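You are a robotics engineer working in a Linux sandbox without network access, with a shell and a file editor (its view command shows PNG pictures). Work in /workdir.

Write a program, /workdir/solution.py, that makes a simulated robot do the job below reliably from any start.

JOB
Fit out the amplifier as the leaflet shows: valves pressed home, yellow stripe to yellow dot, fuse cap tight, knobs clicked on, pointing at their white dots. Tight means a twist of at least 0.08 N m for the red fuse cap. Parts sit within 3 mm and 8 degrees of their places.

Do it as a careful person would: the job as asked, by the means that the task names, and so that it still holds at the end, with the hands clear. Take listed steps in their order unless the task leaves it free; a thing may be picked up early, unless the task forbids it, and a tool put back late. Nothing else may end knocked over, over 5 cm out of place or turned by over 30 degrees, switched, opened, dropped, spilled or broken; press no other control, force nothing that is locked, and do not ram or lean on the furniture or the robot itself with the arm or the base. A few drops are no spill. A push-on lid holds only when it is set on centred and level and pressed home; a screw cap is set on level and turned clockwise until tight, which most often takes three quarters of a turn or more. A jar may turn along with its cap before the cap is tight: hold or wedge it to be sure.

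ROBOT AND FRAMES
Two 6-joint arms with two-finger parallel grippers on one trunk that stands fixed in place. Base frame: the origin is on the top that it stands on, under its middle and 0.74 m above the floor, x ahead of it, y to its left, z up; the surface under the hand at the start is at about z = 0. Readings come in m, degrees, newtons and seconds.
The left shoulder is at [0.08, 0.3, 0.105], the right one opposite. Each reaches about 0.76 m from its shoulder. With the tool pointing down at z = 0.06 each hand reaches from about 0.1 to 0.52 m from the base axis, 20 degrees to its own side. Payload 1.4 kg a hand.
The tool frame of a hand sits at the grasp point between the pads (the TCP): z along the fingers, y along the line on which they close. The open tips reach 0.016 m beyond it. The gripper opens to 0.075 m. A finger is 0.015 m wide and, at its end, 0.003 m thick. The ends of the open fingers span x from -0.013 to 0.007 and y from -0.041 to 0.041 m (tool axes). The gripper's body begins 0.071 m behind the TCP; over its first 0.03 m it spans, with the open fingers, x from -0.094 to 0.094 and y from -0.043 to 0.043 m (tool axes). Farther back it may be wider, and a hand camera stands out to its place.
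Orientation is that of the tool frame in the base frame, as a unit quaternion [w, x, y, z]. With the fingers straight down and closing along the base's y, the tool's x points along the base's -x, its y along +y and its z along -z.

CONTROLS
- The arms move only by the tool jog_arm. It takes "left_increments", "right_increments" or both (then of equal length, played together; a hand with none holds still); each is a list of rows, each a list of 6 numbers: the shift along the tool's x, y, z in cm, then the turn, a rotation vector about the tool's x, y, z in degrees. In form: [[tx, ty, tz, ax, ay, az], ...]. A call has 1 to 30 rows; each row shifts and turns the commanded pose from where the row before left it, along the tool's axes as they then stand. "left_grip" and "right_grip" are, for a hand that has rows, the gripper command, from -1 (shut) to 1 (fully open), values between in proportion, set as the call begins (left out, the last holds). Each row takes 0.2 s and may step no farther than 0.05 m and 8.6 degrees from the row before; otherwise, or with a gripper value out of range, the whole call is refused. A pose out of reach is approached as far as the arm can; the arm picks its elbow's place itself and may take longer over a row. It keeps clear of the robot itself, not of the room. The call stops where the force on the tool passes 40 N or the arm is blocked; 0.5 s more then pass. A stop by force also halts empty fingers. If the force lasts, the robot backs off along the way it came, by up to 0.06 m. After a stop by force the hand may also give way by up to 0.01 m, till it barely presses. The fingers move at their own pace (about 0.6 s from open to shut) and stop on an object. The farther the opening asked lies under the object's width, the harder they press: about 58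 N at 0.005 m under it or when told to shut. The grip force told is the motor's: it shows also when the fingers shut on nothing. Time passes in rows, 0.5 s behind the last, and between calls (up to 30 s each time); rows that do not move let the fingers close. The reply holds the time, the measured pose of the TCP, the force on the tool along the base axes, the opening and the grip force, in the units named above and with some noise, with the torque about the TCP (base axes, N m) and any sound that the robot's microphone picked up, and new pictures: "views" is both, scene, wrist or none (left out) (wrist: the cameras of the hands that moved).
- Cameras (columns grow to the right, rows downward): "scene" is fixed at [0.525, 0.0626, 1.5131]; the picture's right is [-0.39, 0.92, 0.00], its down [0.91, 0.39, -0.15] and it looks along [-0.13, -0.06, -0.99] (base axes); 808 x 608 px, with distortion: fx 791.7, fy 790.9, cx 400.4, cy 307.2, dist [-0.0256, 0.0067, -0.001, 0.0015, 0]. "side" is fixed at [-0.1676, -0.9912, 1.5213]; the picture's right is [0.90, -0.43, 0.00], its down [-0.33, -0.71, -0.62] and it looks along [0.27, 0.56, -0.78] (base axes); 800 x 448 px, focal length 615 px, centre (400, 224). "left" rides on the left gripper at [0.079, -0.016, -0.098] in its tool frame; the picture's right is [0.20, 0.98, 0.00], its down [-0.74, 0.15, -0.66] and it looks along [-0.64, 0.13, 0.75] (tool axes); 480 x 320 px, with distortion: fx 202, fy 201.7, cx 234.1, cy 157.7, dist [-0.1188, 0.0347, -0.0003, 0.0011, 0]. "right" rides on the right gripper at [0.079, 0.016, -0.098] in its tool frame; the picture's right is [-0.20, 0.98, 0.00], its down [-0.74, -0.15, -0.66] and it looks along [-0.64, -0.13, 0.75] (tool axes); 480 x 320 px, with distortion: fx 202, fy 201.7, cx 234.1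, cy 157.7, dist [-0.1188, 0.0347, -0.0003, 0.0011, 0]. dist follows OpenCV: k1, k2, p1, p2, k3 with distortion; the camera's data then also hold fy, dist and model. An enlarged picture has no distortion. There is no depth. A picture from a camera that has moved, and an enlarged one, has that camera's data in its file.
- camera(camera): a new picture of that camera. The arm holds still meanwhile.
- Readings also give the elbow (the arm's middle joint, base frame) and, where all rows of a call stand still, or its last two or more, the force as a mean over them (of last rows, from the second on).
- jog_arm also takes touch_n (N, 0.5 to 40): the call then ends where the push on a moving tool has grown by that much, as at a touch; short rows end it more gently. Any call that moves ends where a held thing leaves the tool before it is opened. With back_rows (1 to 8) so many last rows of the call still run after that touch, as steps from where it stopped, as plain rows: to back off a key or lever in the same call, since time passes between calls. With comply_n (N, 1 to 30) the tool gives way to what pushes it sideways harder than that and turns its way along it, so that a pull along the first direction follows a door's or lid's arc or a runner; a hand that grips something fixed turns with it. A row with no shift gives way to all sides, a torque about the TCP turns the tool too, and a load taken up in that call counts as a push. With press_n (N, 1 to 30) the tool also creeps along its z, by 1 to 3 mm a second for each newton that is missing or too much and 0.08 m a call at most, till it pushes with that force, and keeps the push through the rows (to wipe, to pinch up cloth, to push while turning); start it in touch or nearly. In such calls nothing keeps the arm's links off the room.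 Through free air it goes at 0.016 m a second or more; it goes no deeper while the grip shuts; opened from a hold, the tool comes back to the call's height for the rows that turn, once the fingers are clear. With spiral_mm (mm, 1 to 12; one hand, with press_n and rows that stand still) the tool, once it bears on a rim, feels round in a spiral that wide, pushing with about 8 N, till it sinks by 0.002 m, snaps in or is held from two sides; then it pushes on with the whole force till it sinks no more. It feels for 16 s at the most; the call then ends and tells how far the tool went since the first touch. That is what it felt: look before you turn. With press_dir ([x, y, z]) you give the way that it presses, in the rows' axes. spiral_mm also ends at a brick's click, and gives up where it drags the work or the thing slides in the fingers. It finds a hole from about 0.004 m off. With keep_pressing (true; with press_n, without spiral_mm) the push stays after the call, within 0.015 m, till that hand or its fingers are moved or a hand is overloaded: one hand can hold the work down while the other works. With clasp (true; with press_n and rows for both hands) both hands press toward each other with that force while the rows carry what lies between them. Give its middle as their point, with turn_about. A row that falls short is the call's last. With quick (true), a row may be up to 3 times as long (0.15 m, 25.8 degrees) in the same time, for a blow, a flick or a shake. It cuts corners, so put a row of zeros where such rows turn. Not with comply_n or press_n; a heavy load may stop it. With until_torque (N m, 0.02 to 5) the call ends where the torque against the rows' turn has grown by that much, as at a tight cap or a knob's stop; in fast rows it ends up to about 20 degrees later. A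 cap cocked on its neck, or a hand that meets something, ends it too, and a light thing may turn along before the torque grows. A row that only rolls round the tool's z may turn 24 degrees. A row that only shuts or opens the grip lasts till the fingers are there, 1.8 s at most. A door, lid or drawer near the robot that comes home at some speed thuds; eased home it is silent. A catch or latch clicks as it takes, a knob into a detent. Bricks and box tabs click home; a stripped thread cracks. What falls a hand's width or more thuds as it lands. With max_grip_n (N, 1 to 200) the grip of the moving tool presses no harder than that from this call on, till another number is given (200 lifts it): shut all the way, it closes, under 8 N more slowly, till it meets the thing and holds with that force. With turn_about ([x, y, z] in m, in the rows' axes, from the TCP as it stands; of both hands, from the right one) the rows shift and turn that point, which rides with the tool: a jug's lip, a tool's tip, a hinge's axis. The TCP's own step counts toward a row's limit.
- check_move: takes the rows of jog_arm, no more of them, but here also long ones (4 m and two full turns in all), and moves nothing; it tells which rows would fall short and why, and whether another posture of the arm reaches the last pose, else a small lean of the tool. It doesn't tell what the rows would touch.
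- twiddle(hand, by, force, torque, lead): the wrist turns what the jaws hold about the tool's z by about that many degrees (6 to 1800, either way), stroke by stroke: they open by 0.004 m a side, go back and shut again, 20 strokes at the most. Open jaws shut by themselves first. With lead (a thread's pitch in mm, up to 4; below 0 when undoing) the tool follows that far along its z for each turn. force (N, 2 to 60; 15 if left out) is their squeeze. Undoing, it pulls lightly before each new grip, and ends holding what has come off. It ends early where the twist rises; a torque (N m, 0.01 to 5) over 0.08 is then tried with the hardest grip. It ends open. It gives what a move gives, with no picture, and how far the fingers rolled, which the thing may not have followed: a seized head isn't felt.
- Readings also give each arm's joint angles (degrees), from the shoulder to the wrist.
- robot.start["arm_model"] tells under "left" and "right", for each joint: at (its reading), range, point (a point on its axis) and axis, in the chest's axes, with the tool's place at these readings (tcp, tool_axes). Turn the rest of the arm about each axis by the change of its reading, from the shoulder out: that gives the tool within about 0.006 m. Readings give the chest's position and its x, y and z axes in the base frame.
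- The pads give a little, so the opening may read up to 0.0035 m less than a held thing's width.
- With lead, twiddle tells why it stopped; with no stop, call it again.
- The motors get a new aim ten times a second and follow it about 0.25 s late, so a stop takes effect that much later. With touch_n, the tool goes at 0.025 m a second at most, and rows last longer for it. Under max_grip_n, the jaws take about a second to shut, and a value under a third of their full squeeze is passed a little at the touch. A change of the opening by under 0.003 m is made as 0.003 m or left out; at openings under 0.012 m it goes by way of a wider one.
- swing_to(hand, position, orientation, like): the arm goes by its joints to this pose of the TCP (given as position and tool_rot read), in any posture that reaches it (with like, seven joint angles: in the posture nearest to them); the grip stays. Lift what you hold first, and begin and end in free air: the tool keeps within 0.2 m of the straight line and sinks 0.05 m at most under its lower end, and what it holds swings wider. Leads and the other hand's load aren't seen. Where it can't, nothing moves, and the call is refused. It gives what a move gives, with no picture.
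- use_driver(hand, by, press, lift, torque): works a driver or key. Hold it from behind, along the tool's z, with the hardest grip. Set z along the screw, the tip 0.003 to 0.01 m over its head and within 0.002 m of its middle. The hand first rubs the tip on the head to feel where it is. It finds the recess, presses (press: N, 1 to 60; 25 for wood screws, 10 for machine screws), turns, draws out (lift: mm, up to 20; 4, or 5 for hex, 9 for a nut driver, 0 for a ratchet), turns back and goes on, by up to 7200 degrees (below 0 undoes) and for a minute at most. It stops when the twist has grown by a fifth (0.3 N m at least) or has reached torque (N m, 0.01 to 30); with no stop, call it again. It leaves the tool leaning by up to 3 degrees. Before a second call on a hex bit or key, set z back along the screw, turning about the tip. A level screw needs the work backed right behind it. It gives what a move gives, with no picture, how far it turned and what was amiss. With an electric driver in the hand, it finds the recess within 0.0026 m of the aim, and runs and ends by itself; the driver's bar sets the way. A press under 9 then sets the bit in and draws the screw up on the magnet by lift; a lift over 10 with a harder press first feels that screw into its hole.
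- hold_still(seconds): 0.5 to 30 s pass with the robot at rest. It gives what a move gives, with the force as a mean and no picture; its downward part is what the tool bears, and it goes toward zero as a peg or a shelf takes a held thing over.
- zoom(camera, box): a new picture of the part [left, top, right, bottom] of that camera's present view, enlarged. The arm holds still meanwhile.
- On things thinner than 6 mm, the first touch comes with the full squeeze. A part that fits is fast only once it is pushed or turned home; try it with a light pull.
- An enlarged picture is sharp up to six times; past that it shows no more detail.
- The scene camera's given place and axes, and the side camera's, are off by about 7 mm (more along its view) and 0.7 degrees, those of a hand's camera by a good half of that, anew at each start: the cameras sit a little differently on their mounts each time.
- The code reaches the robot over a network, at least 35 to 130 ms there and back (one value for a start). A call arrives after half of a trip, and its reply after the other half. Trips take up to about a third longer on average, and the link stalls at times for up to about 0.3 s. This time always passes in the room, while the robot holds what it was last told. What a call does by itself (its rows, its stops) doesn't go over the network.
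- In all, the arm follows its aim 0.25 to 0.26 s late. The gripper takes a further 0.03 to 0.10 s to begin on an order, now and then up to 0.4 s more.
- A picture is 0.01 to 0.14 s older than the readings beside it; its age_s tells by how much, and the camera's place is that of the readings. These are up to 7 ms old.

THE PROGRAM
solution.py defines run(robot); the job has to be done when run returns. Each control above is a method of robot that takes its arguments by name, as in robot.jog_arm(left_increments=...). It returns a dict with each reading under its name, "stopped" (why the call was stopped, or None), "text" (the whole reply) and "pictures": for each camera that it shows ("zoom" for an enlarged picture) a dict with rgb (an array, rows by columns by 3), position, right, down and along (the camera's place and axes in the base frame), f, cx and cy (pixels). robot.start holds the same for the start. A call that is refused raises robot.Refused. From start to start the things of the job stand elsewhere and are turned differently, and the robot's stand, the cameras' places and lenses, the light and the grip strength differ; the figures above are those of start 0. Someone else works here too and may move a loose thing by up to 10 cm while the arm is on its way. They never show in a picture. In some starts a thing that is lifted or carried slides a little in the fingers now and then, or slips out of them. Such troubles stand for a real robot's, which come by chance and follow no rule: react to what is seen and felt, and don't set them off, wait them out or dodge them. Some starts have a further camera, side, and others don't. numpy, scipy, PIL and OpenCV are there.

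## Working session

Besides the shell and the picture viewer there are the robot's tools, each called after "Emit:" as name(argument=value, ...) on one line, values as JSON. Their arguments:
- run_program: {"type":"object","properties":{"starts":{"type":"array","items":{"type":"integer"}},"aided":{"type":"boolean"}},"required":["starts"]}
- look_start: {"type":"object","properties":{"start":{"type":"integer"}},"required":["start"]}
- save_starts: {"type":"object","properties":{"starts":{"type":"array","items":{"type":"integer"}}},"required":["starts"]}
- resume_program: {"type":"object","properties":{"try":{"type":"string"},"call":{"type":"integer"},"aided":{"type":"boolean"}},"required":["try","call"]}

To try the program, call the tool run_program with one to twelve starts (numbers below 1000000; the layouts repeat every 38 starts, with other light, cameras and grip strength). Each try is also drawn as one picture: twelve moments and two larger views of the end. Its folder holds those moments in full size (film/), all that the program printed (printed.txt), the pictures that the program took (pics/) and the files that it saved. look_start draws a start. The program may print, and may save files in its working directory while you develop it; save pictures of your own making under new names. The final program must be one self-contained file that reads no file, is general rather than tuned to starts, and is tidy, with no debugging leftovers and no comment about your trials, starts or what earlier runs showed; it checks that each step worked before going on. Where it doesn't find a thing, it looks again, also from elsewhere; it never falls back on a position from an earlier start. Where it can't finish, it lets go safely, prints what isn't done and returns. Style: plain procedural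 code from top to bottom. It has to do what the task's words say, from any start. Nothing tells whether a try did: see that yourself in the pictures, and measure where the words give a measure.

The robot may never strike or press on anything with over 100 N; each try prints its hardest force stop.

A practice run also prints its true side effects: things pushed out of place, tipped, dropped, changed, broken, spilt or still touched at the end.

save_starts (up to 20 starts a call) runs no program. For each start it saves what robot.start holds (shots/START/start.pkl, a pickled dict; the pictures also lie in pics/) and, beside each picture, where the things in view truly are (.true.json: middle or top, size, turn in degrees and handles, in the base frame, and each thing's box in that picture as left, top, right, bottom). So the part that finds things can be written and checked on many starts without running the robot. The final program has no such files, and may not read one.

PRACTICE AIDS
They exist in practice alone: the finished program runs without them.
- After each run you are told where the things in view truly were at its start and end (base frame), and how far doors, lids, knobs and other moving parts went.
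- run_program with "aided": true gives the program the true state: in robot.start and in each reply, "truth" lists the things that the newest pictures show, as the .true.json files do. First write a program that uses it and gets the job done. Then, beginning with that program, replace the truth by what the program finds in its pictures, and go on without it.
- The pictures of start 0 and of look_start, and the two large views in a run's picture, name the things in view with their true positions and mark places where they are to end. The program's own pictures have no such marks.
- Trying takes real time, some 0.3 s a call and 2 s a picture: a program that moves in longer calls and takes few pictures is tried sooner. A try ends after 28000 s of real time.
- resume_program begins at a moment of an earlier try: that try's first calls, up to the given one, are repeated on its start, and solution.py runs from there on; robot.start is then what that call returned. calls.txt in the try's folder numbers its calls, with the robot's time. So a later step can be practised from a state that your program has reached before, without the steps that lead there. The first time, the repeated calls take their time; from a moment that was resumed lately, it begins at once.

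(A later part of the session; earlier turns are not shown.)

View /workdir/view/a.png

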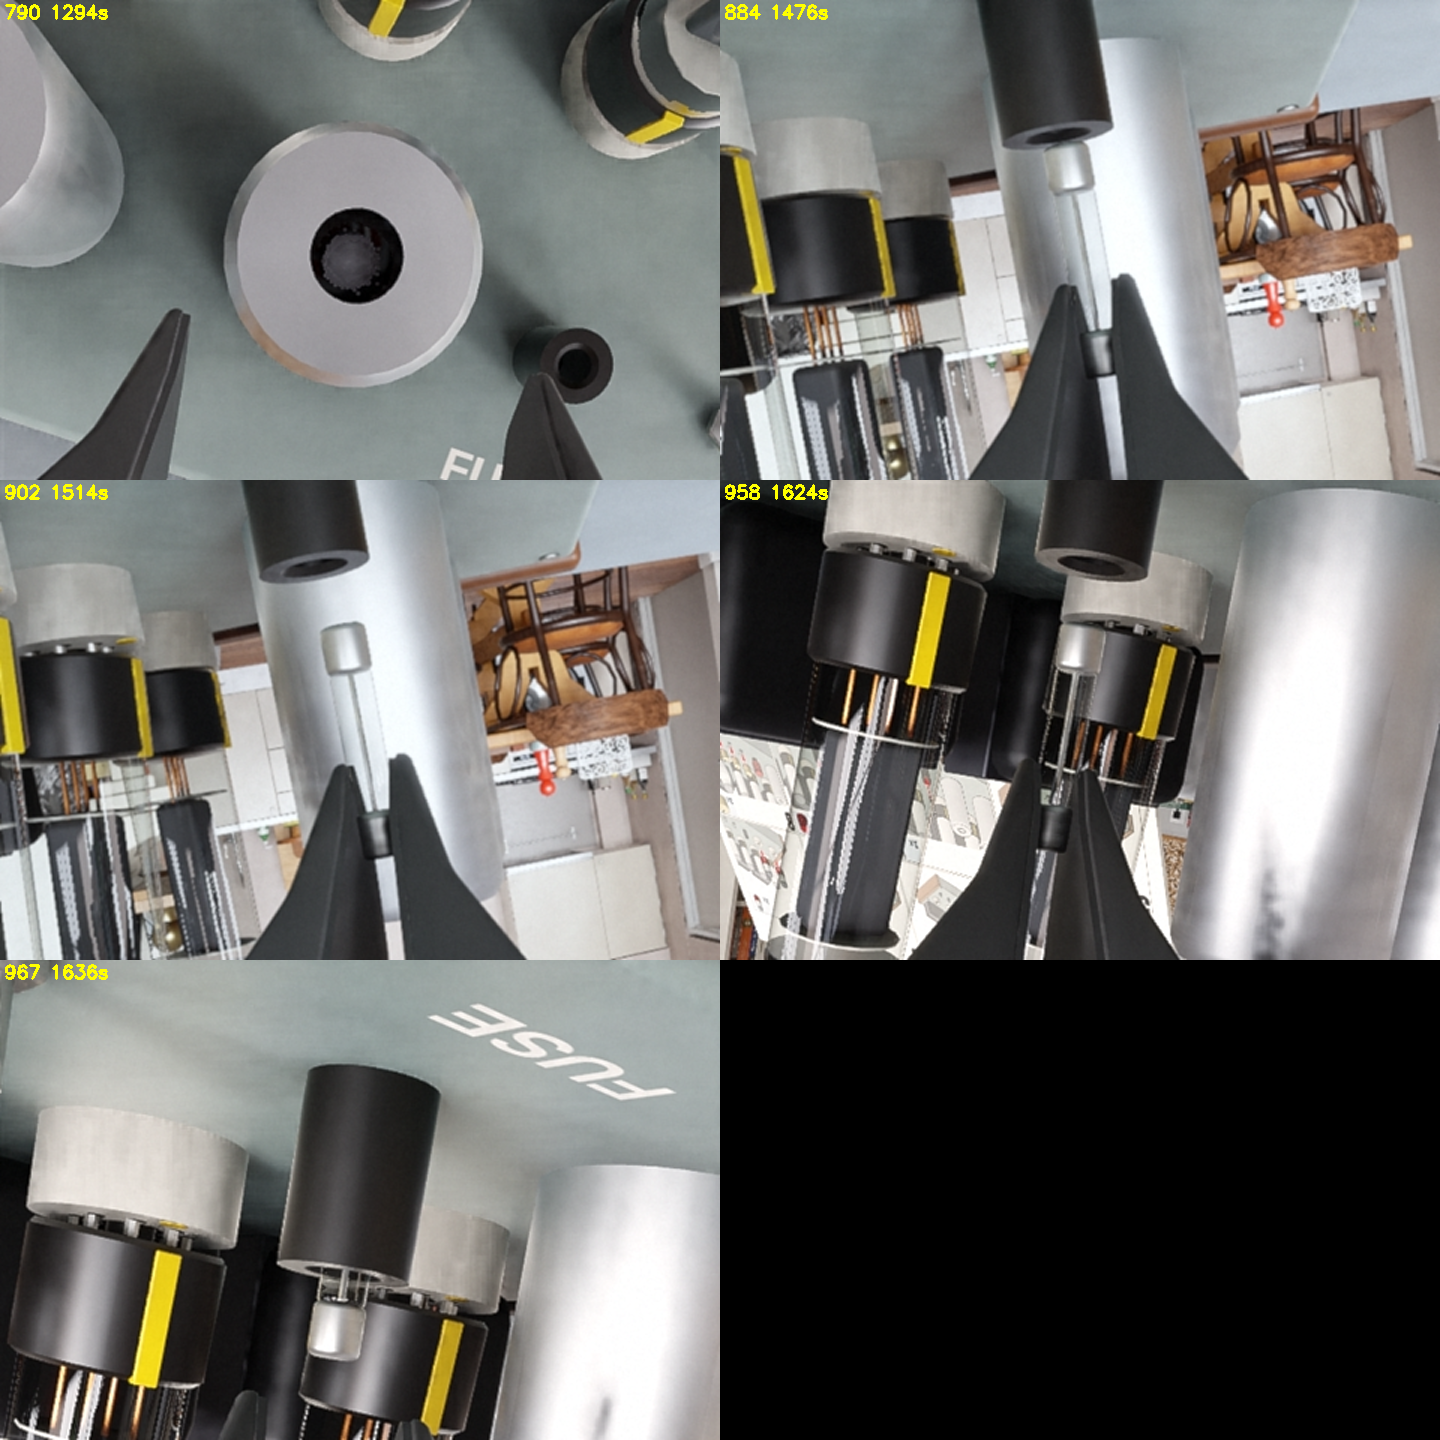

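```bash
cd /workdir; cat src/z_run.py; cat src/g_planning.py; sed -n 60,230p src/b_world.py
```

```text
def draw_back(hand):
    """Get a hand clear after a setback, and see whether it still holds its part."""
    arm = S.arm[hand]
    if arm.held:
        send(hand, [arm.aim] * 4)
        if not holds(hand, arm.route.width - 3 * MM):
            log('LOST', arm.held.kind)  # dev
            forget(arm.held)
            arm.held = None
    if arm.refuge is not None and length((tool(hand) - arm.refuge)[:3, 3]) > 6 * MM:
        refuge, arm.refuge = arm.refuge, None
        glide(hand, refuge)


def loose(kind):
    return [item for item in S.things if item.kind == kind and not item.home]


def urgency(item):
    """A leaning valve may topple, and a standing one is in the way of those that lie."""
    return np.interp(lean(item.pose) / DEG, (5, 12, 45, 80), (0, 2, 2, -2))


def bring_out(route):
    """Lay a wedged part down in the open, and find it anew: an askew grip leaves its pose in doubt."""
    pick_up(route)
    hand, pose = route.hand, any_place(route)
    travel(hand, nearest_joints(hand, lifted(pose, 0.02) @ inverse(S.arm[hand].hold)))
    set_aside(hand, pose, route.width + 12 * MM, True)
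    forget(route.item)
    survey([route.item.kind])


def fetch(kind, seat):
    """Take up one of the loose parts of a kind; a wedged one is first lifted or dragged clear."""
    inspect_new()
    if not loose(kind):
        raise Setback(f"no {NAMES[kind]} is to be seen")
    options = [(taking_costs(item, item.pose).min(), item) for item in loose(kind)]
    for cost, item in sorted(options, key=lambda option: option[0] / 2 - urgency(option[1])):
        if cost > (4.5 if item.drags < 2 else 99) and abs(item.pose[2, 2]) < 0.35:
            askew, aside = plan_askew(item, seat), plan_drag(item)
            log('=== wedged', kind, 'cost %.1f' % cost, 'askew', askew and askew.cost, 'drag', aside and aside.cost, 'at', middle(item) * 100)  # dev
            if askew and askew.cost < min(cost, aside.cost + 2 * item.drags if aside else np.inf):
                log('=== askew', askew.hand, to_vector(askew.skew) * np.repeat([1000, 1 / DEG], 3), (item.pose @ askew.skew @ askew.grip)[:3, 2], askew.opening * 1000, askew.width * 1000)  # dev
                return bring_out(askew)
            if aside and aside.cost < 2 * cost:
                log('=== drag', aside.hand, aside.move * 1000, (item.pose @ aside.grip)[:3, 2], aside.opening * 1000)  # dev
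                return drag(aside)
        route = plan(item, seat)
        if route:
            log('=== leg', kind, route.hand, 'cost %.1f' % route.cost, 'at', middle(item) * 100, 'lean', round(lean(item.pose) / DEG), item.mark, 'tilt', round(180 - lean(route.grip) / DEG), 'h', round(carry(route.grip, 7 * MM * UP)[2] * 1000), 'open', round(route.opening * 1000), 't', round(S.reply['t']))  # dev
            pick_up(route)
            return measure_hold(route.hand)
    for item in loose(kind):  # to be found and measured anew
        forget(item)
    raise Setback(f"no {NAMES[kind]} can be reached")


def fitted(kind, seat):
    return next((item for item in S.things
                 if item.home and item.kind == kind and length((item.pose - seat)[:2, 3]) < 5 * MM), None)


def fit_part(kind, seat):
    """Bring one part of a kind to a seat, with new grips where needed and a new look round after each setback."""
    setbacks, upset = 0, False
    for _ in range(32):
        try:
            if upset:
                for hand in SIDE:
                    draw_back(hand)
                survey([kind])
                upset = False
            checkpoint('leg')  # dev
            holding = [arm.route for arm in S.arm.values() if arm.held]
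            if holding:
                put_down(holding[0])
            elif not fitted(kind, seat):
                fetch(kind, seat)
            elif kind == "cap" and not S.tight:
                screw_on(fitted(kind, seat))
            else:
                return
        except TROUBLES as trouble:
            log('SETBACK', str(trouble)[:150], '' if isinstance(trouble, Setback) else traceback.format_exc())  # dev
            setbacks, upset = setbacks + (1 if loose(kind) or fitted(kind, seat) else 2), True
            if setbacks > PATIENCE:
                raise
            report(f"{trouble}; looking again")
    raise Setback(f"no grip takes the {NAMES[kind]} to its seat")


def persist(step, *arguments):
    """Do a step of the preparation; after a setback draw back and begin it anew."""
    for _ in range(2):
        try:
            return step(*arguments)
        except TROUBLES as trouble:
            log('SETBACK', str(trouble)[:150], '' if isinstance(trouble, Setback) else traceback.format_exc())  # dev
            report(f"{trouble}; trying again")
            for hand in SIDE:
                draw_back(hand)
    return step(*arguments)


def prepare():
    """Clear the view, fix the frame, calibrate both arms and take stock."""
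    for hand in SIDE:
        stand_clear(hand)
    persist(find_chassis)
    for hand in SIDE:
        persist(calibrate, hand)
        persist(park, hand)
    checkpoint('cal')  # dev
    persist(survey, STOCK)


def withdraw(hand):
    """Put down what a hand still holds, and park it."""
    arm = S.arm[hand]
    for _ in range(4):
        try:
            draw_back(hand)
            if arm.held:
                arm.route.tries = max(arm.route.tries, 2)
                put_down(arm.route)
            return park(hand)
        except TROUBLES as trouble:
            report(trouble)


def run(robot):
    set_up(robot)
    steps = seats()
    try:
        prepare()
        while steps:
            kind, seat = steps[0]
            fit_part(kind, S.chassis.pose @ seat)
            report(f"fitted a {NAMES[kind]}")
            steps.pop(0)
    except TROUBLES as trouble:
        report(f"stopped, as {trouble}. Not fitted: {', '.join(NAMES[kind] for kind, _ in steps)}.")
    for hand in SIDE:
        withdraw(hand)


# ---------------------------------------------------------------- choosing grips and places

# Ways to grip each part: at which height, how far toward the fingertips, how wide it is there (mm), and a cost.
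GRIPS = {"tall": [(38, 7, 29, 0), (52, 7, 29, 0), (66, 7, 29, 0), (52, 11.5, 29, 1), (11, 11.5, 32, 1)],
         "short": [(38, 7, 28, 0), (38, 11.5, 28, 1), (11, 11.5, 32, 1)],
         "fat": [(58, 5, 44, 0), (58, 11, 44, 1), (11, 11.5, 32, 1.5)],
         "can": [(52, 7, 39, 0), (67, 7, 39, 0), (14, 7, 39, 3)],
         "fuse": [(28, 11, 6, 0), (26, 16.5, 6, 8), (26, 19.5, 6, 8), (26, 21.5, 6, 8)],
         "cap": [(19, 9, 26, 0), (13, 11, 26, 3), (7, 9, 26, 3)],
         "knob": [(12, 9, 24, 0), (9, 12, 24, 3), (6, 9, 24, 3)]}
SQUEEZE = {"tall": 50, "short": 50, "fat": 50, "can": 11, "fuse": 18, "cap": 28, "knob": 50}  # N
# Leans in degrees at which a part may be let go on the table.  From a slant a knob or a cap settles on a face.
RELEASES = {"tall": (92,), "short": (97,), "fat": (98,), "can": (90,), "fuse": (90,),
            "cap": (103, 26), "knob": (103, 26)}
STEPS = 36
SPINS = np.arange(STEPS) * 2 * np.pi / STEPS
TILTS = np.array([0, 10, 20, 32, 45, 56, 67, 78, 90, 105, 120, 135, 148]) * DEG
MARKED = VALVES + ("knob",)  # parts whose spin matters
# How far above its seat a part first touches the chassis, and where else it may catch on the way down (mm).
LEDGES = {"tall": (13,), "short": (13,), "fat": (13,), "can": (72, 35, 14), "fuse": (18,),
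          "cap": (17, 7), "knob": (12,)}


def grip_families(kind):
    """For each way to grip a part: tool poses in its frame by azimuth and tilt, the width, and the cost."""
    families = []
    for height, depth, width, cost in GRIPS[kind]:
        grips = shift(height * MM * UP) @ turn(1, np.pi + np.r_[TILTS, -TILTS[1:]]) @ shift(-depth * MM * UP)
        balls = np.vstack([finger_balls((width + 1) * MM), body_balls("left")])
        grips = grips[(solid_distance(SOLIDS[kind], carry(grips, balls[:, :3])) > balls[:, 3]).all(1)]
        families.append((turn(2, SPINS)[:, None] @ grips, width * MM, cost))
    return families


def backed_off(hand, kind, poses, grips):
    """Tool poses from which open fingers slide straight onto a part; pitched outward where the wrist needs it."""
    down, across = np.maximum(-grips[..., 2, 2], 1e-3), np.maximum(length(grips[..., :2, 2]), 1e-3)
    over_top = (HEIGHT[kind] + 10 * MM + 6 * MM * across - carry(grips, FINGERTIP)[..., 2]) / down
    distance = np.minimum(over_top, (GRIPS[kind][0][2] / 2 + 12) * MM / across + 10 * MM)
    plain = poses @ grips @ shift(np.multiply.outer(-distance, UP))
    tip = carry(plain, FINGERTIP)
    pivot = shift(tip) @ turn(2, np.arctan2(*(tip - shoulder(hand)).T[1::-1]).T)
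    pitched = pivot @ turn(1, -12 * DEG) @ inverse(pivot) @ plain
    return np.where((joints_for(hand, plain)[1] > 5 * DEG)[..., None, None], plain, pitched)


def grip_costs(hand, item, poses, grips, rise, opening):
    """How awkward it is to take or leave a part at poses with grips; infinite where it cannot be done.

    The part has to `rise` straight up, and the fingers need room to stand at an `opening`.
    Grips that are only planned need more room, as they never come out quite so.
    """
    actual = item is S.arm[hand].held and grips.ndim == 2
    least_room, least_gap = (0.7 * DEG, 0.2 * MM) if actual else (2.5 * DEG, 1.2 * MM)
    poses, grips = np.broadcast_arrays(poses, grips)
    tools = poses @ grips
    costs, able = np.full(tools.shape[:-2], np.inf), nominal_joints(hand, tools)[1] & (tools[..., 2, 2] < 0.3)
    able &= (carry(tools, body_balls(hand)[:, :3])[..., 2] > 0.01).all(-1)
    tools, backed = tools[able], backed_off(hand, item.kind, poses[able], grips[able])
    joints, room = joints_for(hand, np.stack([tools, backed, lifted(tools, rise)]))
    room = np.minimum(room, 82 * DEG - np.abs(joints[..., 4])).min(0)
    free = np.where((room > least_room) & (np.ptp(joints, axis=0).max(-1) < 50 * DEG), np.inf, 0.0)
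    things = [other for other in S.things if other is not item] + arm_things(OTHER[hand], parked(OTHER[hand]))
    for along in (0.0, 1.0, 0.5):
        left = free > least_gap
        rows = joints[0][left] + along * (joints[1][left] - joints[0][left])
        gaps = clearance(hand, rows, finger_balls(opening), things, 0.012)
        free[left] = np.minimum(free[left], gaps - 3 * MM * along)
    found = np.maximum(1.5 - room / (7 * DEG), 0) ** 2 + np.maximum(1.6 - free / (5 * MM), 0) ** 2
    for rows in joints[:2, free > least_gap]:
        found[free > least_gap] += np.clip(2 - own_gap(hand, rows, finger_balls(opening)) / 0.015, 0, 2)
    for failed in S.shunned:
        apart = np.linalg.norm((tools - failed)[:, :3], axis=1) @ [0, 1, 2, 50]
        found += 4 * np.exp(-apart ** 2)
    costs[able] = np.where(free > least_gap, found, np.inf)
    return costs


def leaving_costs(hand, item, sites, grips, width):
    """Costs, by site, spin and grip, of setting a part down; the first site is its seat in the amplifier."""
    tilt = np.arccos(np.clip(-grips[..., 2, 2], -1, 1))
    costs = []
    for number, site in enumerate(sites):
        poses = site @ turn(2, SPINS) if grips.ndim == 2 else site
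        rise = (7 + LEDGES[item.kind][0]) * MM if number == 0 else 0.02
        slant = tilt / (30 * DEG) if number == 0 else tilt / (90 * DEG) * (lean(site) < 1)
        costs.append(grip_costs(hand, item, poses, grips, rise, width + 8 * MM) + slant ** 2)
    return np.array(costs)


def table_spots(item, count):
    """Free places on the table, spread out: for each hand in turn a roomy one near the amplifier."""
    spots = lattice(np.arange(0.1, 0.5, 0.02), np.arange(-0.54, 0.55, 0.02), [0])
    others = [other for other in S.things if other is not item] + fixed_things()
    room = gap(spots[:, None] + 0.02 * UP, 0.0, others, -1.0, 0.1) - HEIGHT[item.kind] / 2
    merit, chosen = 12 * np.minimum(room, 0.04) - length(spots - S.chassis.pose[:3, 3]) - np.abs(spots[:, 1]), []
    for hand in list(SIDE) * (count // 2):
        fit = (room > 0.022) & (np.abs(length((spots - shoulder(hand))[:, :2]) - 0.33) < 0.14)
        if fit.any():
            chosen.append(spots[fit][merit[fit].argmax()])
            room[length(spots - chosen[-1]) < 0.07] = 0
    return chosen


def resting_sites(item, choice):
    """Poses in which a part may be set down on its way: none, upright ones, or also lying ones."""
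    sites = []
    if choice > 0 and item.kind in VALVES:
        others = [other for other in solid_things(item) if other.kind not in HOLES]
        sites += [hole for hole in holes() if overlap("can", hole, others) < 0]
    elif choice > 0 and item.kind == "fuse":
        sites += [block.pose @ shift(FUSE_HOLE - 14 * MM * UP) for block in S.things if block.kind == "small block"]
    elif choice > 0:
        sites += [shift(spot) for spot in table_spots(item, 6)]
    if choice > 1:
        sites += [shift(spot + 2 * MM * UP) @ turn(2, angle) @ resting(item.kind, tilt * DEG)
                  for spot in table_spots(item, 6) for angle in SPINS[::6] for tilt in RELEASES[item.kind]]
    return sites


def prospects(item, seat, choice):
    """Sites for a part, and the costs of the rest of its way: from each site and spin, and from each grip.

    A valve is seated only once its stripe has shown plainly, in the hand or standing in a block, and any other
    part only once it has stood upright.  So the costs by hand and grip come twice: sure of the part, and unsure.
    """
    sites, families = [seat] + resting_sites(item, choice), grip_families(item.kind)
    costs = np.concatenate([np.stack([leaving_costs(hand, item, sites, grips, width) + cost / 2 for hand in SIDE], 1)
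                            for grips, width, cost in families], -1).astype(np.float32)
    doubled = np.concatenate([costs, costs], 2)
    spun = [doubled[:, :, k:k + STEPS] for k in range(STEPS)]  # spin, site, hand, azimuth, tilt
    remaining = np.full((len(sites), STEPS), np.inf, np.float32)
    remaining[0, :1 if item.kind in MARKED else STEPS] = 0
    seating = np.min([some[0] + rest for some, rest in zip(spun, remaining[0])], 0)
    cameras = carry(np.concatenate([grips for grips, _, _ in families], 1), S.arm["left"].mount[:3, 3] * [1, 0, 1])
    in_hand = (unit(cameras - np.array([16, 0, 11]) * MM)[..., 0] > 0.33) & (item.kind in VALVES)
    toward = [unit(shoulder(nearer_first(site[:3, 3])[0]) - site[:3, 3]) for site in sites]
    on_site = np.array([(((site @ turn(2, SPINS))[:, :3, 0] @ way > 0.3) | (item.kind not in VALVES)) & (lean(site) < 1)
                        for site, way in zip(sites, toward)])
    for _ in range(5):
        detour = np.min([(some[1:] + rest[1:, None, None, None]).min(0, initial=np.inf)
                         for some, rest in zip(spun, remaining.T)], 0)
        sure = np.minimum(detour, seating)
        unsure = np.where(in_hand, sure, detour)
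        for spin, some in enumerate(spun):
            onward = np.where(on_site[1:, spin, None, None, None], sure, unsure)
            remaining[1:, spin] = 3 + (some[1:] + onward).min((1, 2, 3))
< truncated lines 298-312 >
... * MM) for hand in SIDE]
                     for play in PLAYS])


def room_round(item, poses):
    """The gap that a part would have to other things at each of these poses."""
    balls, others = part_balls(item.kind), [other for other in S.things if other is not item] + fixed_things()
    return gap(carry(poses, balls[:, :3]), balls[:, 3], others, -1.0)


def new_route(cost, item, seat, hand, grip, width, opening, direct=False, skew=np.eye(4)):
    """How a part is to be taken: `direct` if straight to its seat; the closing fingers move it by `skew`."""
    return SimpleNamespace(cost=cost, item=item, seat=seat, hand=hand, grip=grip, width=width, opening=opening,
                           direct=direct, skew=skew, fallen=item.kind not in VALVES and lean(item.pose) > 1, tries=0)


def plan(item, seat):
    """The first grip on the cheapest way to a part's seat, with set-downs and new grips where needed."""
    taking = taking_costs(item, item.pose)
    known = lean(item.pose) < 1 and (item.mark == "exact" or item.kind not in VALVES)
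    if not np.isfinite(taking).any():
        return None
    for choice in range(3):
        ahead = prospects(item, seat, choice)
        total = taking + np.minimum(ahead.sure if known else ahead.unsure, 60)  # with no way in sight, move it anyhow
        if total.min() < taking.min() + 4 + 7 * choice:
            break
    play, hand, azimuth, tilt = best = np.unravel_index(total.argmin(), total.shape)
    grip, width = [(grip, width) for grips, width, _ in grip_families(item.kind) for grip in grips[azimuth]][tilt]
    return new_route(total.min(), item, seat, list(SIDE)[hand], grip, width, width + 2 * PLAYS[play],
                     direct=known and ahead.seating[best[1:]] <= ahead.sure[best[1:]])


def plan_askew(item, seat):
    """A grip that comes down askew or off centre on a wedged lying part; the closing fingers draw it in."""
    across, routes = unit(np.cross(UP, item.pose[:3, 2])), []
    least_room = min(room_round(item, item.pose[None])[0], 0) - 2 * MM
    for (grips, width, extra), (height, *_) in zip(grip_families(item.kind), GRIPS[item.kind]):
        pivot = carry(item.pose, height * MM * UP)
        for angle, aside in lattice(np.arange(-40, 41, 10) * DEG, np.arange(-14, 15, 7) * MM):
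            pose = shift(pivot + aside * across) @ turn(2, angle) @ shift(-pivot) @ item.pose
            level = grips[np.abs((pose @ grips)[..., 2, 1]) < 0.36]
            opening = min((width + 26 * MM * abs(np.sin(angle))) / np.cos(angle) + 2 * abs(aside) + 7 * MM, 0.075)
            if not len(level) or room_round(item, pose[None])[0] < least_room:
                continue
            for hand in SIDE:  # with a stand-in, the open fingers have to clear the part itself as well
                costs = grip_costs(hand, stand_in(item), pose, level, 0.022, opening)
                cost = costs.min() + extra / 2 + (angle / (20 * DEG)) ** 2 + (aside / 0.01) ** 2
                routes.append(new_route(cost, item, seat, hand, level[costs.argmin()], width, opening,
                                        skew=inverse(item.pose) @ pose))
    return min(routes, key=lambda route: route.cost, default=None)


def cradles(item):
    """Tool poses, in a lying part's frame, in which half open fingertips rest on it; with the opening and a cost."""
    for height, width in sorted({(height * MM, width * MM) for height, _, width, _ in GRIPS[item.kind]}):
        for part, cost in ((0.75, 0.0), (0.5, 1.0)):
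            roll, slant, flip = lattice(np.arange(-30, 31, 10) * DEG, np.arange(-60, 61, 15) * DEG, (0, np.pi)).T
            outward = np.sqrt(1 - part ** 2) * width / 2 + 6 * MM * np.abs(np.sin(slant))
            tips = np.outer(outward, [1, 0, 0]) + height * UP
            grips = (turn(2, np.arctan2(*item.pose[2, 1::-1]) + roll) @ shift(tips) @ turn(1, slant - np.pi / 2)
                     @ turn(2, flip) @ shift(-FINGERTIP))
            yield grips, part * width, cost + (roll / (25 * DEG)) ** 2 + (slant / (60 * DEG)) ** 2


def plan_drag(item):
    """A way to drag a lying part over the table to where the fingers get round it."""
    directions = turn(2, SPINS + heading(item.pose @ turn(1, -np.pi / 2)))[:, None, :3, 0]
    moves = np.arange(0, 0.14, 0.012)[:, None] * directions
    poses = shift(moves) @ item.pose
    room = room_round(item, poses)
    ways = np.where(np.minimum.accumulate(room, 1) > min(room[0, 0], 2 * MM) - 2 * MM, length(moves) / 0.04, np.inf)
    options = []
    for hand in SIDE:
        for grips, opening, extra in cradles(item):
            costs = grip_costs(hand, item, item.pose, grips, 0.01, opening) + extra
            options += [(costs[k], hand, grips[k], opening, extra[k]) for k in np.flatnonzero(costs < np.inf)]
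    options = sorted(options, key=lambda option: option[0])[:12]
    if not options:
        return None
    along = np.array([np.maximum.accumulate(grip_costs(hand, item, poses, grip, 0.01, opening), 1) + more
                      for _, hand, grip, opening, more in options])
    totals, tried = along.min(0) + ways + np.maximum(3 - room / (8 * MM), 0) ** 2, []
    totals[:, :2] = np.inf
    while np.isfinite(totals).any() and len(tried) < 10:
        way, step = np.unravel_index(totals.argmin(), totals.shape)
        tried.append((totals[way, step] + 2 * min(taking_costs(item, poses[way, step]).min(), 15), way, step))
        totals[length(moves - moves[way, step]) < 0.02] = np.inf
    if not tried:
        return None
    cost, way, step = min(tried)
    _, hand, grip, opening, _ = options[along[:, way, step].argmin()]
    return SimpleNamespace(cost=cost, item=item, hand=hand, grip=grip, opening=opening, move=moves[way, step])


def choose_place(route):
    """The best pose in which to leave the part as it is now held, and whether that is its seat.

    After two failures the seat is left for another grip, after three only the table will do.
    """
    item, grip = route.item, inverse(S.arm[route.hand].hold)
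    unready = route.tries > 2 or route.fallen or (item.kind in MARKED and item.mark != "exact")
    for choice in range(3):
        ahead = prospects(item, route.seat, choice)
        sites, remaining = ahead.sites, ahead.remaining
        remaining[1:] = np.minimum(remaining[1:], 99)
        remaining[0] += np.inf if unready else 0
        remaining[[route.tries > 3 and in_block(item.kind, site) is not None for site in sites]] = np.inf
        total = leaving_costs(route.hand, item, sites, grip, route.width) + remaining
        site, spin = np.unravel_index(total.argmin(), total.shape)
        if total.min() < (4 + 7 * choice if choice < 2 else np.inf):
            return sites[site] @ turn(2, SPINS[spin]), site == 0
    return any_place(route), False


def any_place(route):
    """A pose in which to leave a part low over the table, leaning as it now hangs in the fingers."""
    hand, item, arm = route.hand, route.item, S.arm[route.hand]
    pose = tool(hand) @ arm.hold
    x, y, _ = carry(pose, HEIGHT[item.kind] / 2 * UP)
    pose = shift([-x, -y, 3 * MM - lowest(hand, arm.joints, load_balls(hand))]) @ pose
    poses = np.concatenate([shift(spot) @ turn(2, SPINS) @ pose for spot in table_spots(item, 20)])
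    costs = grip_costs(hand, item, poses, inverse(arm.hold), 0.02, route.width + 8 * MM)
    if not np.isfinite(costs).any():
        raise Setback(f"there is no place for the {NAMES[item.kind]}")
    route.tries = max(route.tries, 4)
    return poses[costs.argmin()]


def in_block(kind, pose):
    """The block in which a part at this pose stands, if any."""
    blocks = [item for item in S.things if item.kind in HOLES]
    return next((block for block in blocks if overlap(kind, lifted(pose, -0.02), [block]) > 0), None)


NAMES = {"tall": "tall valve", "short": "short valve", "fat": "fat valve", "can": "screening can", "fuse": "fuse",
         "cap": "fuse cap", "knob": "knob"}


def seats():
    """The parts' kinds and seats, in the chassis frame, in the order of the leaflet's steps."""
    valves = zip(["tall"] * 4 + ["fat"] + ["short"] * 2, shift(SOCKETS) @ turn(2, -np.pi / 2))
    cans = [("can", shift([x, y, PLATE])) for x, y, _ in SOCKETS[5:]]
    fuse = [("fuse", shift(HOLDER - 18 * MM * UP)), ("cap", shift(HOLDER - 7 * MM * UP))]
    knobs = [("knob", shift(shaft - 12 * MM * UP) @ turn(2, np.pi / 2)) for shaft in SHAFTS]
    return list(valves) + cans + fuse + knobs

    Its stripe or pointer lies toward +x; that `mark` is unseen (so guessed), rough or exact.
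    """
    return SimpleNamespace(kind=kind, pose=pose, checked=False, handled=False, home=False, mark="unseen",
                           drags=0, rests=0, **more)


def stand_in(item, **changes):
    """A copy of a thing to try changes on."""
    return SimpleNamespace(**{"stands_for": item, **vars(item), **changes})


def solid_distance(solids, points):
    """Signed distance of points from a set of solids."""
    nearest = np.inf
    for centre, half, rounding in solids:
        x, y, z = (np.abs(points[..., k] - centre[k]) - half[k] for k in range(3))
        x, y = x + rounding, y + rounding
        flat = np.hypot(np.maximum(x, 0), np.maximum(y, 0)) + np.minimum(np.maximum(x, y), 0) - rounding
        solid = np.hypot(np.maximum(flat, 0), np.maximum(z, 0)) + np.minimum(np.maximum(flat, z), 0)
        nearest = np.minimum(nearest, solid)
    return nearest


def clutter_distance(item, points):
    """Distance of points from the things that are no part of the job, as mapped on the table."""
    cells = np.clip(np.rint(points[:, :2] / CELL).astype(int), 0, np.array(item.map.shape) - 1)
    flat, z = item.map[cells[:, 0], cells[:, 1]], points[:, 2] - CLUTTER_TOP
    return np.hypot(np.maximum(flat, 0), np.maximum(z, 0)) + np.minimum(np.maximum(flat, z), 0)


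def corners(item):
    return carry(item.pose, CORNERS[item.kind])


def gap(points, radii, things, table, enough=0.05):
    """Least gap between each set of balls (n, m, 3) and the things or the table, if not enough."""
    flat, size = points.reshape(-1, 3), np.broadcast_to(radii, points.shape[:-1]).ravel()
    low, high = np.ascontiguousarray(flat.T) - size - enough, np.ascontiguousarray(flat.T) + size + enough
    least, most, nearest = low.min(1, initial=9), high.max(1, initial=-9), flat[:, 2] - table
    for item in things:
        hull = corners(item)
        start, end = hull.min(0), hull.max(0)
        if (start < most).all() and (end > least).all():
            near = np.flatnonzero((low[2] < end[2]) & (low[0] < end[0]) & (high[0] > start[0])
                                  & (low[1] < end[1]) & (high[1] > start[1]))
            local = carry(inverse(item.pose), flat[near])
            found = (clutter_distance(item, local) if item.kind == "clutter"
                     else solid_distance(SOLIDS[item.kind], local))
            nearest[near] = np.minimum(nearest[near], found)
    return (nearest - size).reshape(points.shape[:-1]).min(-1, initial=enough)


def finger_back(z):
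    """The x of a finger's slanting edge at this z, both in mm in the tool frame."""
    return np.interp(z, (-52, -36, -10, 16), (-93, -55, -30, -6))


def finger_balls(opening):
    """Rows of x, y, z and radius that outline the fingers in the tool frame."""
    rows = []
    for z in (16.5, 11, 5, -2, -10, -18, -26, -35, -44, -53):
        radius = np.interp(z, (-43, -25, -10, 16), (10, 6, 3, 1.5))
        front, back = 6.5 - radius, finger_back(z) + radius
        for x in np.linspace(front, back, int((front - back) / (4 + 1.2 * radius)) + 2):
            rows += [(x, side * (opening / MM / 2 + radius), z, radius) for side in (-1, 1)]
    return np.array(rows) * MM


def body_balls(hand):
    """Balls that outline the rest of the gripper and its camera."""
    rows = [(x, y, -72, 14) for x in (-82, -57, -32, -6) for y in (-32, -11, 11, 32)]
    rows += [(-44, 0, z, 32) for z in (-105, -135, -165)] + [(-80, 0, -96, 18)]
    rows += [(x, -SIDE[hand] * x / 5, -117 + x / 10, 8) for x in (0, 15, 30, 45, 60)]
    return np.array(rows + [(87, -18 * SIDE[hand], -108, 21)]) * MM


def part_balls(kind):
    """Balls that outline a round part in its own frame."""
    rows = []
    for centre, half, radius in SOLIDS[kind]:
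        rim = min(radius, 5 * MM)
        for z in np.linspace(rim - half[2], half[2] - rim, int(half[2] / (8 * MM)) + 2) + centre[2]:
            rows += [(*(radius - rim) * np.array([np.cos(a), np.sin(a)]), z, rim) for a in np.arange(8) * np.pi / 4]
    return np.array(rows)


ARM_BALLS = {1: [(0, 0, 150, 42), (0, 0, 205, 45), (0, 0, 264, 55)],
             2: [(0, 0, 50, 52), (50, 0, 60, 42), (95, 0, 60, 38), (140, 0, 60, 38), (185, 0, 60, 40),
                 (245, 0, 60, 48)],
             3: [(37, 0, 0, 38), (74, 0, 0, 36), (74, 0, 42, 36), (74, 0, 80, 38)]}


def arm_things(hand, joints):
    frames = true_frames(hand, joints)
    return [thing("upper arm", frames[1]), thing("forearm", frames[2]), thing("hand", frames[6])]


def fixed_things():
    """The robot's mast and the pedestals of its arms."""
    origin = np.mean([arm.errors[2, :3] for arm in S.arm.values()], 0) * [1, 1, 0]
    return [thing("mast", shift(origin))] + [thing("pedestal", shift(origin + shoulder(hand))) for hand in SIDE]


def own_gap(hand, joints, balls):
    """Room between what rides on the tool and the rest of its arm, both as they are and as the robot reckons them."""
    balls, true, read = np.vstack([balls, body_balls(hand)]), true_frames(hand, joints), link_frames(hand, joints)
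    upper, fore, read_upper, base = (
        (solid_distance(SOLIDS[kind], carry(inverse(frame) @ tools, balls[:, :3])) - balls[:, 3]).min(-1)
        for kind, frame, tools in (("upper arm", true[1], true[6]), ("forearm", true[2], true[6]),
                                   ("upper arm", read[1], read[6]), ("base", shift(shoulder(hand)), read[6])))
    ahead = (inverse(read[0]) @ read[4])[..., 0, 3] - 0.06  # near the first joint's axis the posture may flip
    room = np.min([upper - 2 * MM, read_upper - 12 * MM, base - 12 * MM, ahead / 2], 0)
    return np.where(fore > 8 * MM, room, -1.0)


def clearance(hand, joints, balls, things, enough=0.05):
    """Least gap between an arm and the things or the robot itself, at each row of joint readings.

    `balls` is what rides on the tool besides the gripper's body: fingers and load.
    """
    if len(joints) > 500:
        return in_batches(lambda some: clearance(hand, some, balls, things, enough), joints, 500)
    frames = true_frames(hand, joints)
    groups = [(6, np.vstack([balls, body_balls(hand)]))] + [(k, np.array(rows) * MM) for k, rows in ARM_BALLS.items()]
    points = np.concatenate([carry(frames[k], rows[:, :3]) for k, rows in groups], -2)
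    radii = np.concatenate([rows[:, 3] for _, rows in groups])
    return np.minimum(own_gap(hand, joints, balls), gap(points, radii, things + fixed_things(), 0.0, enough))
```

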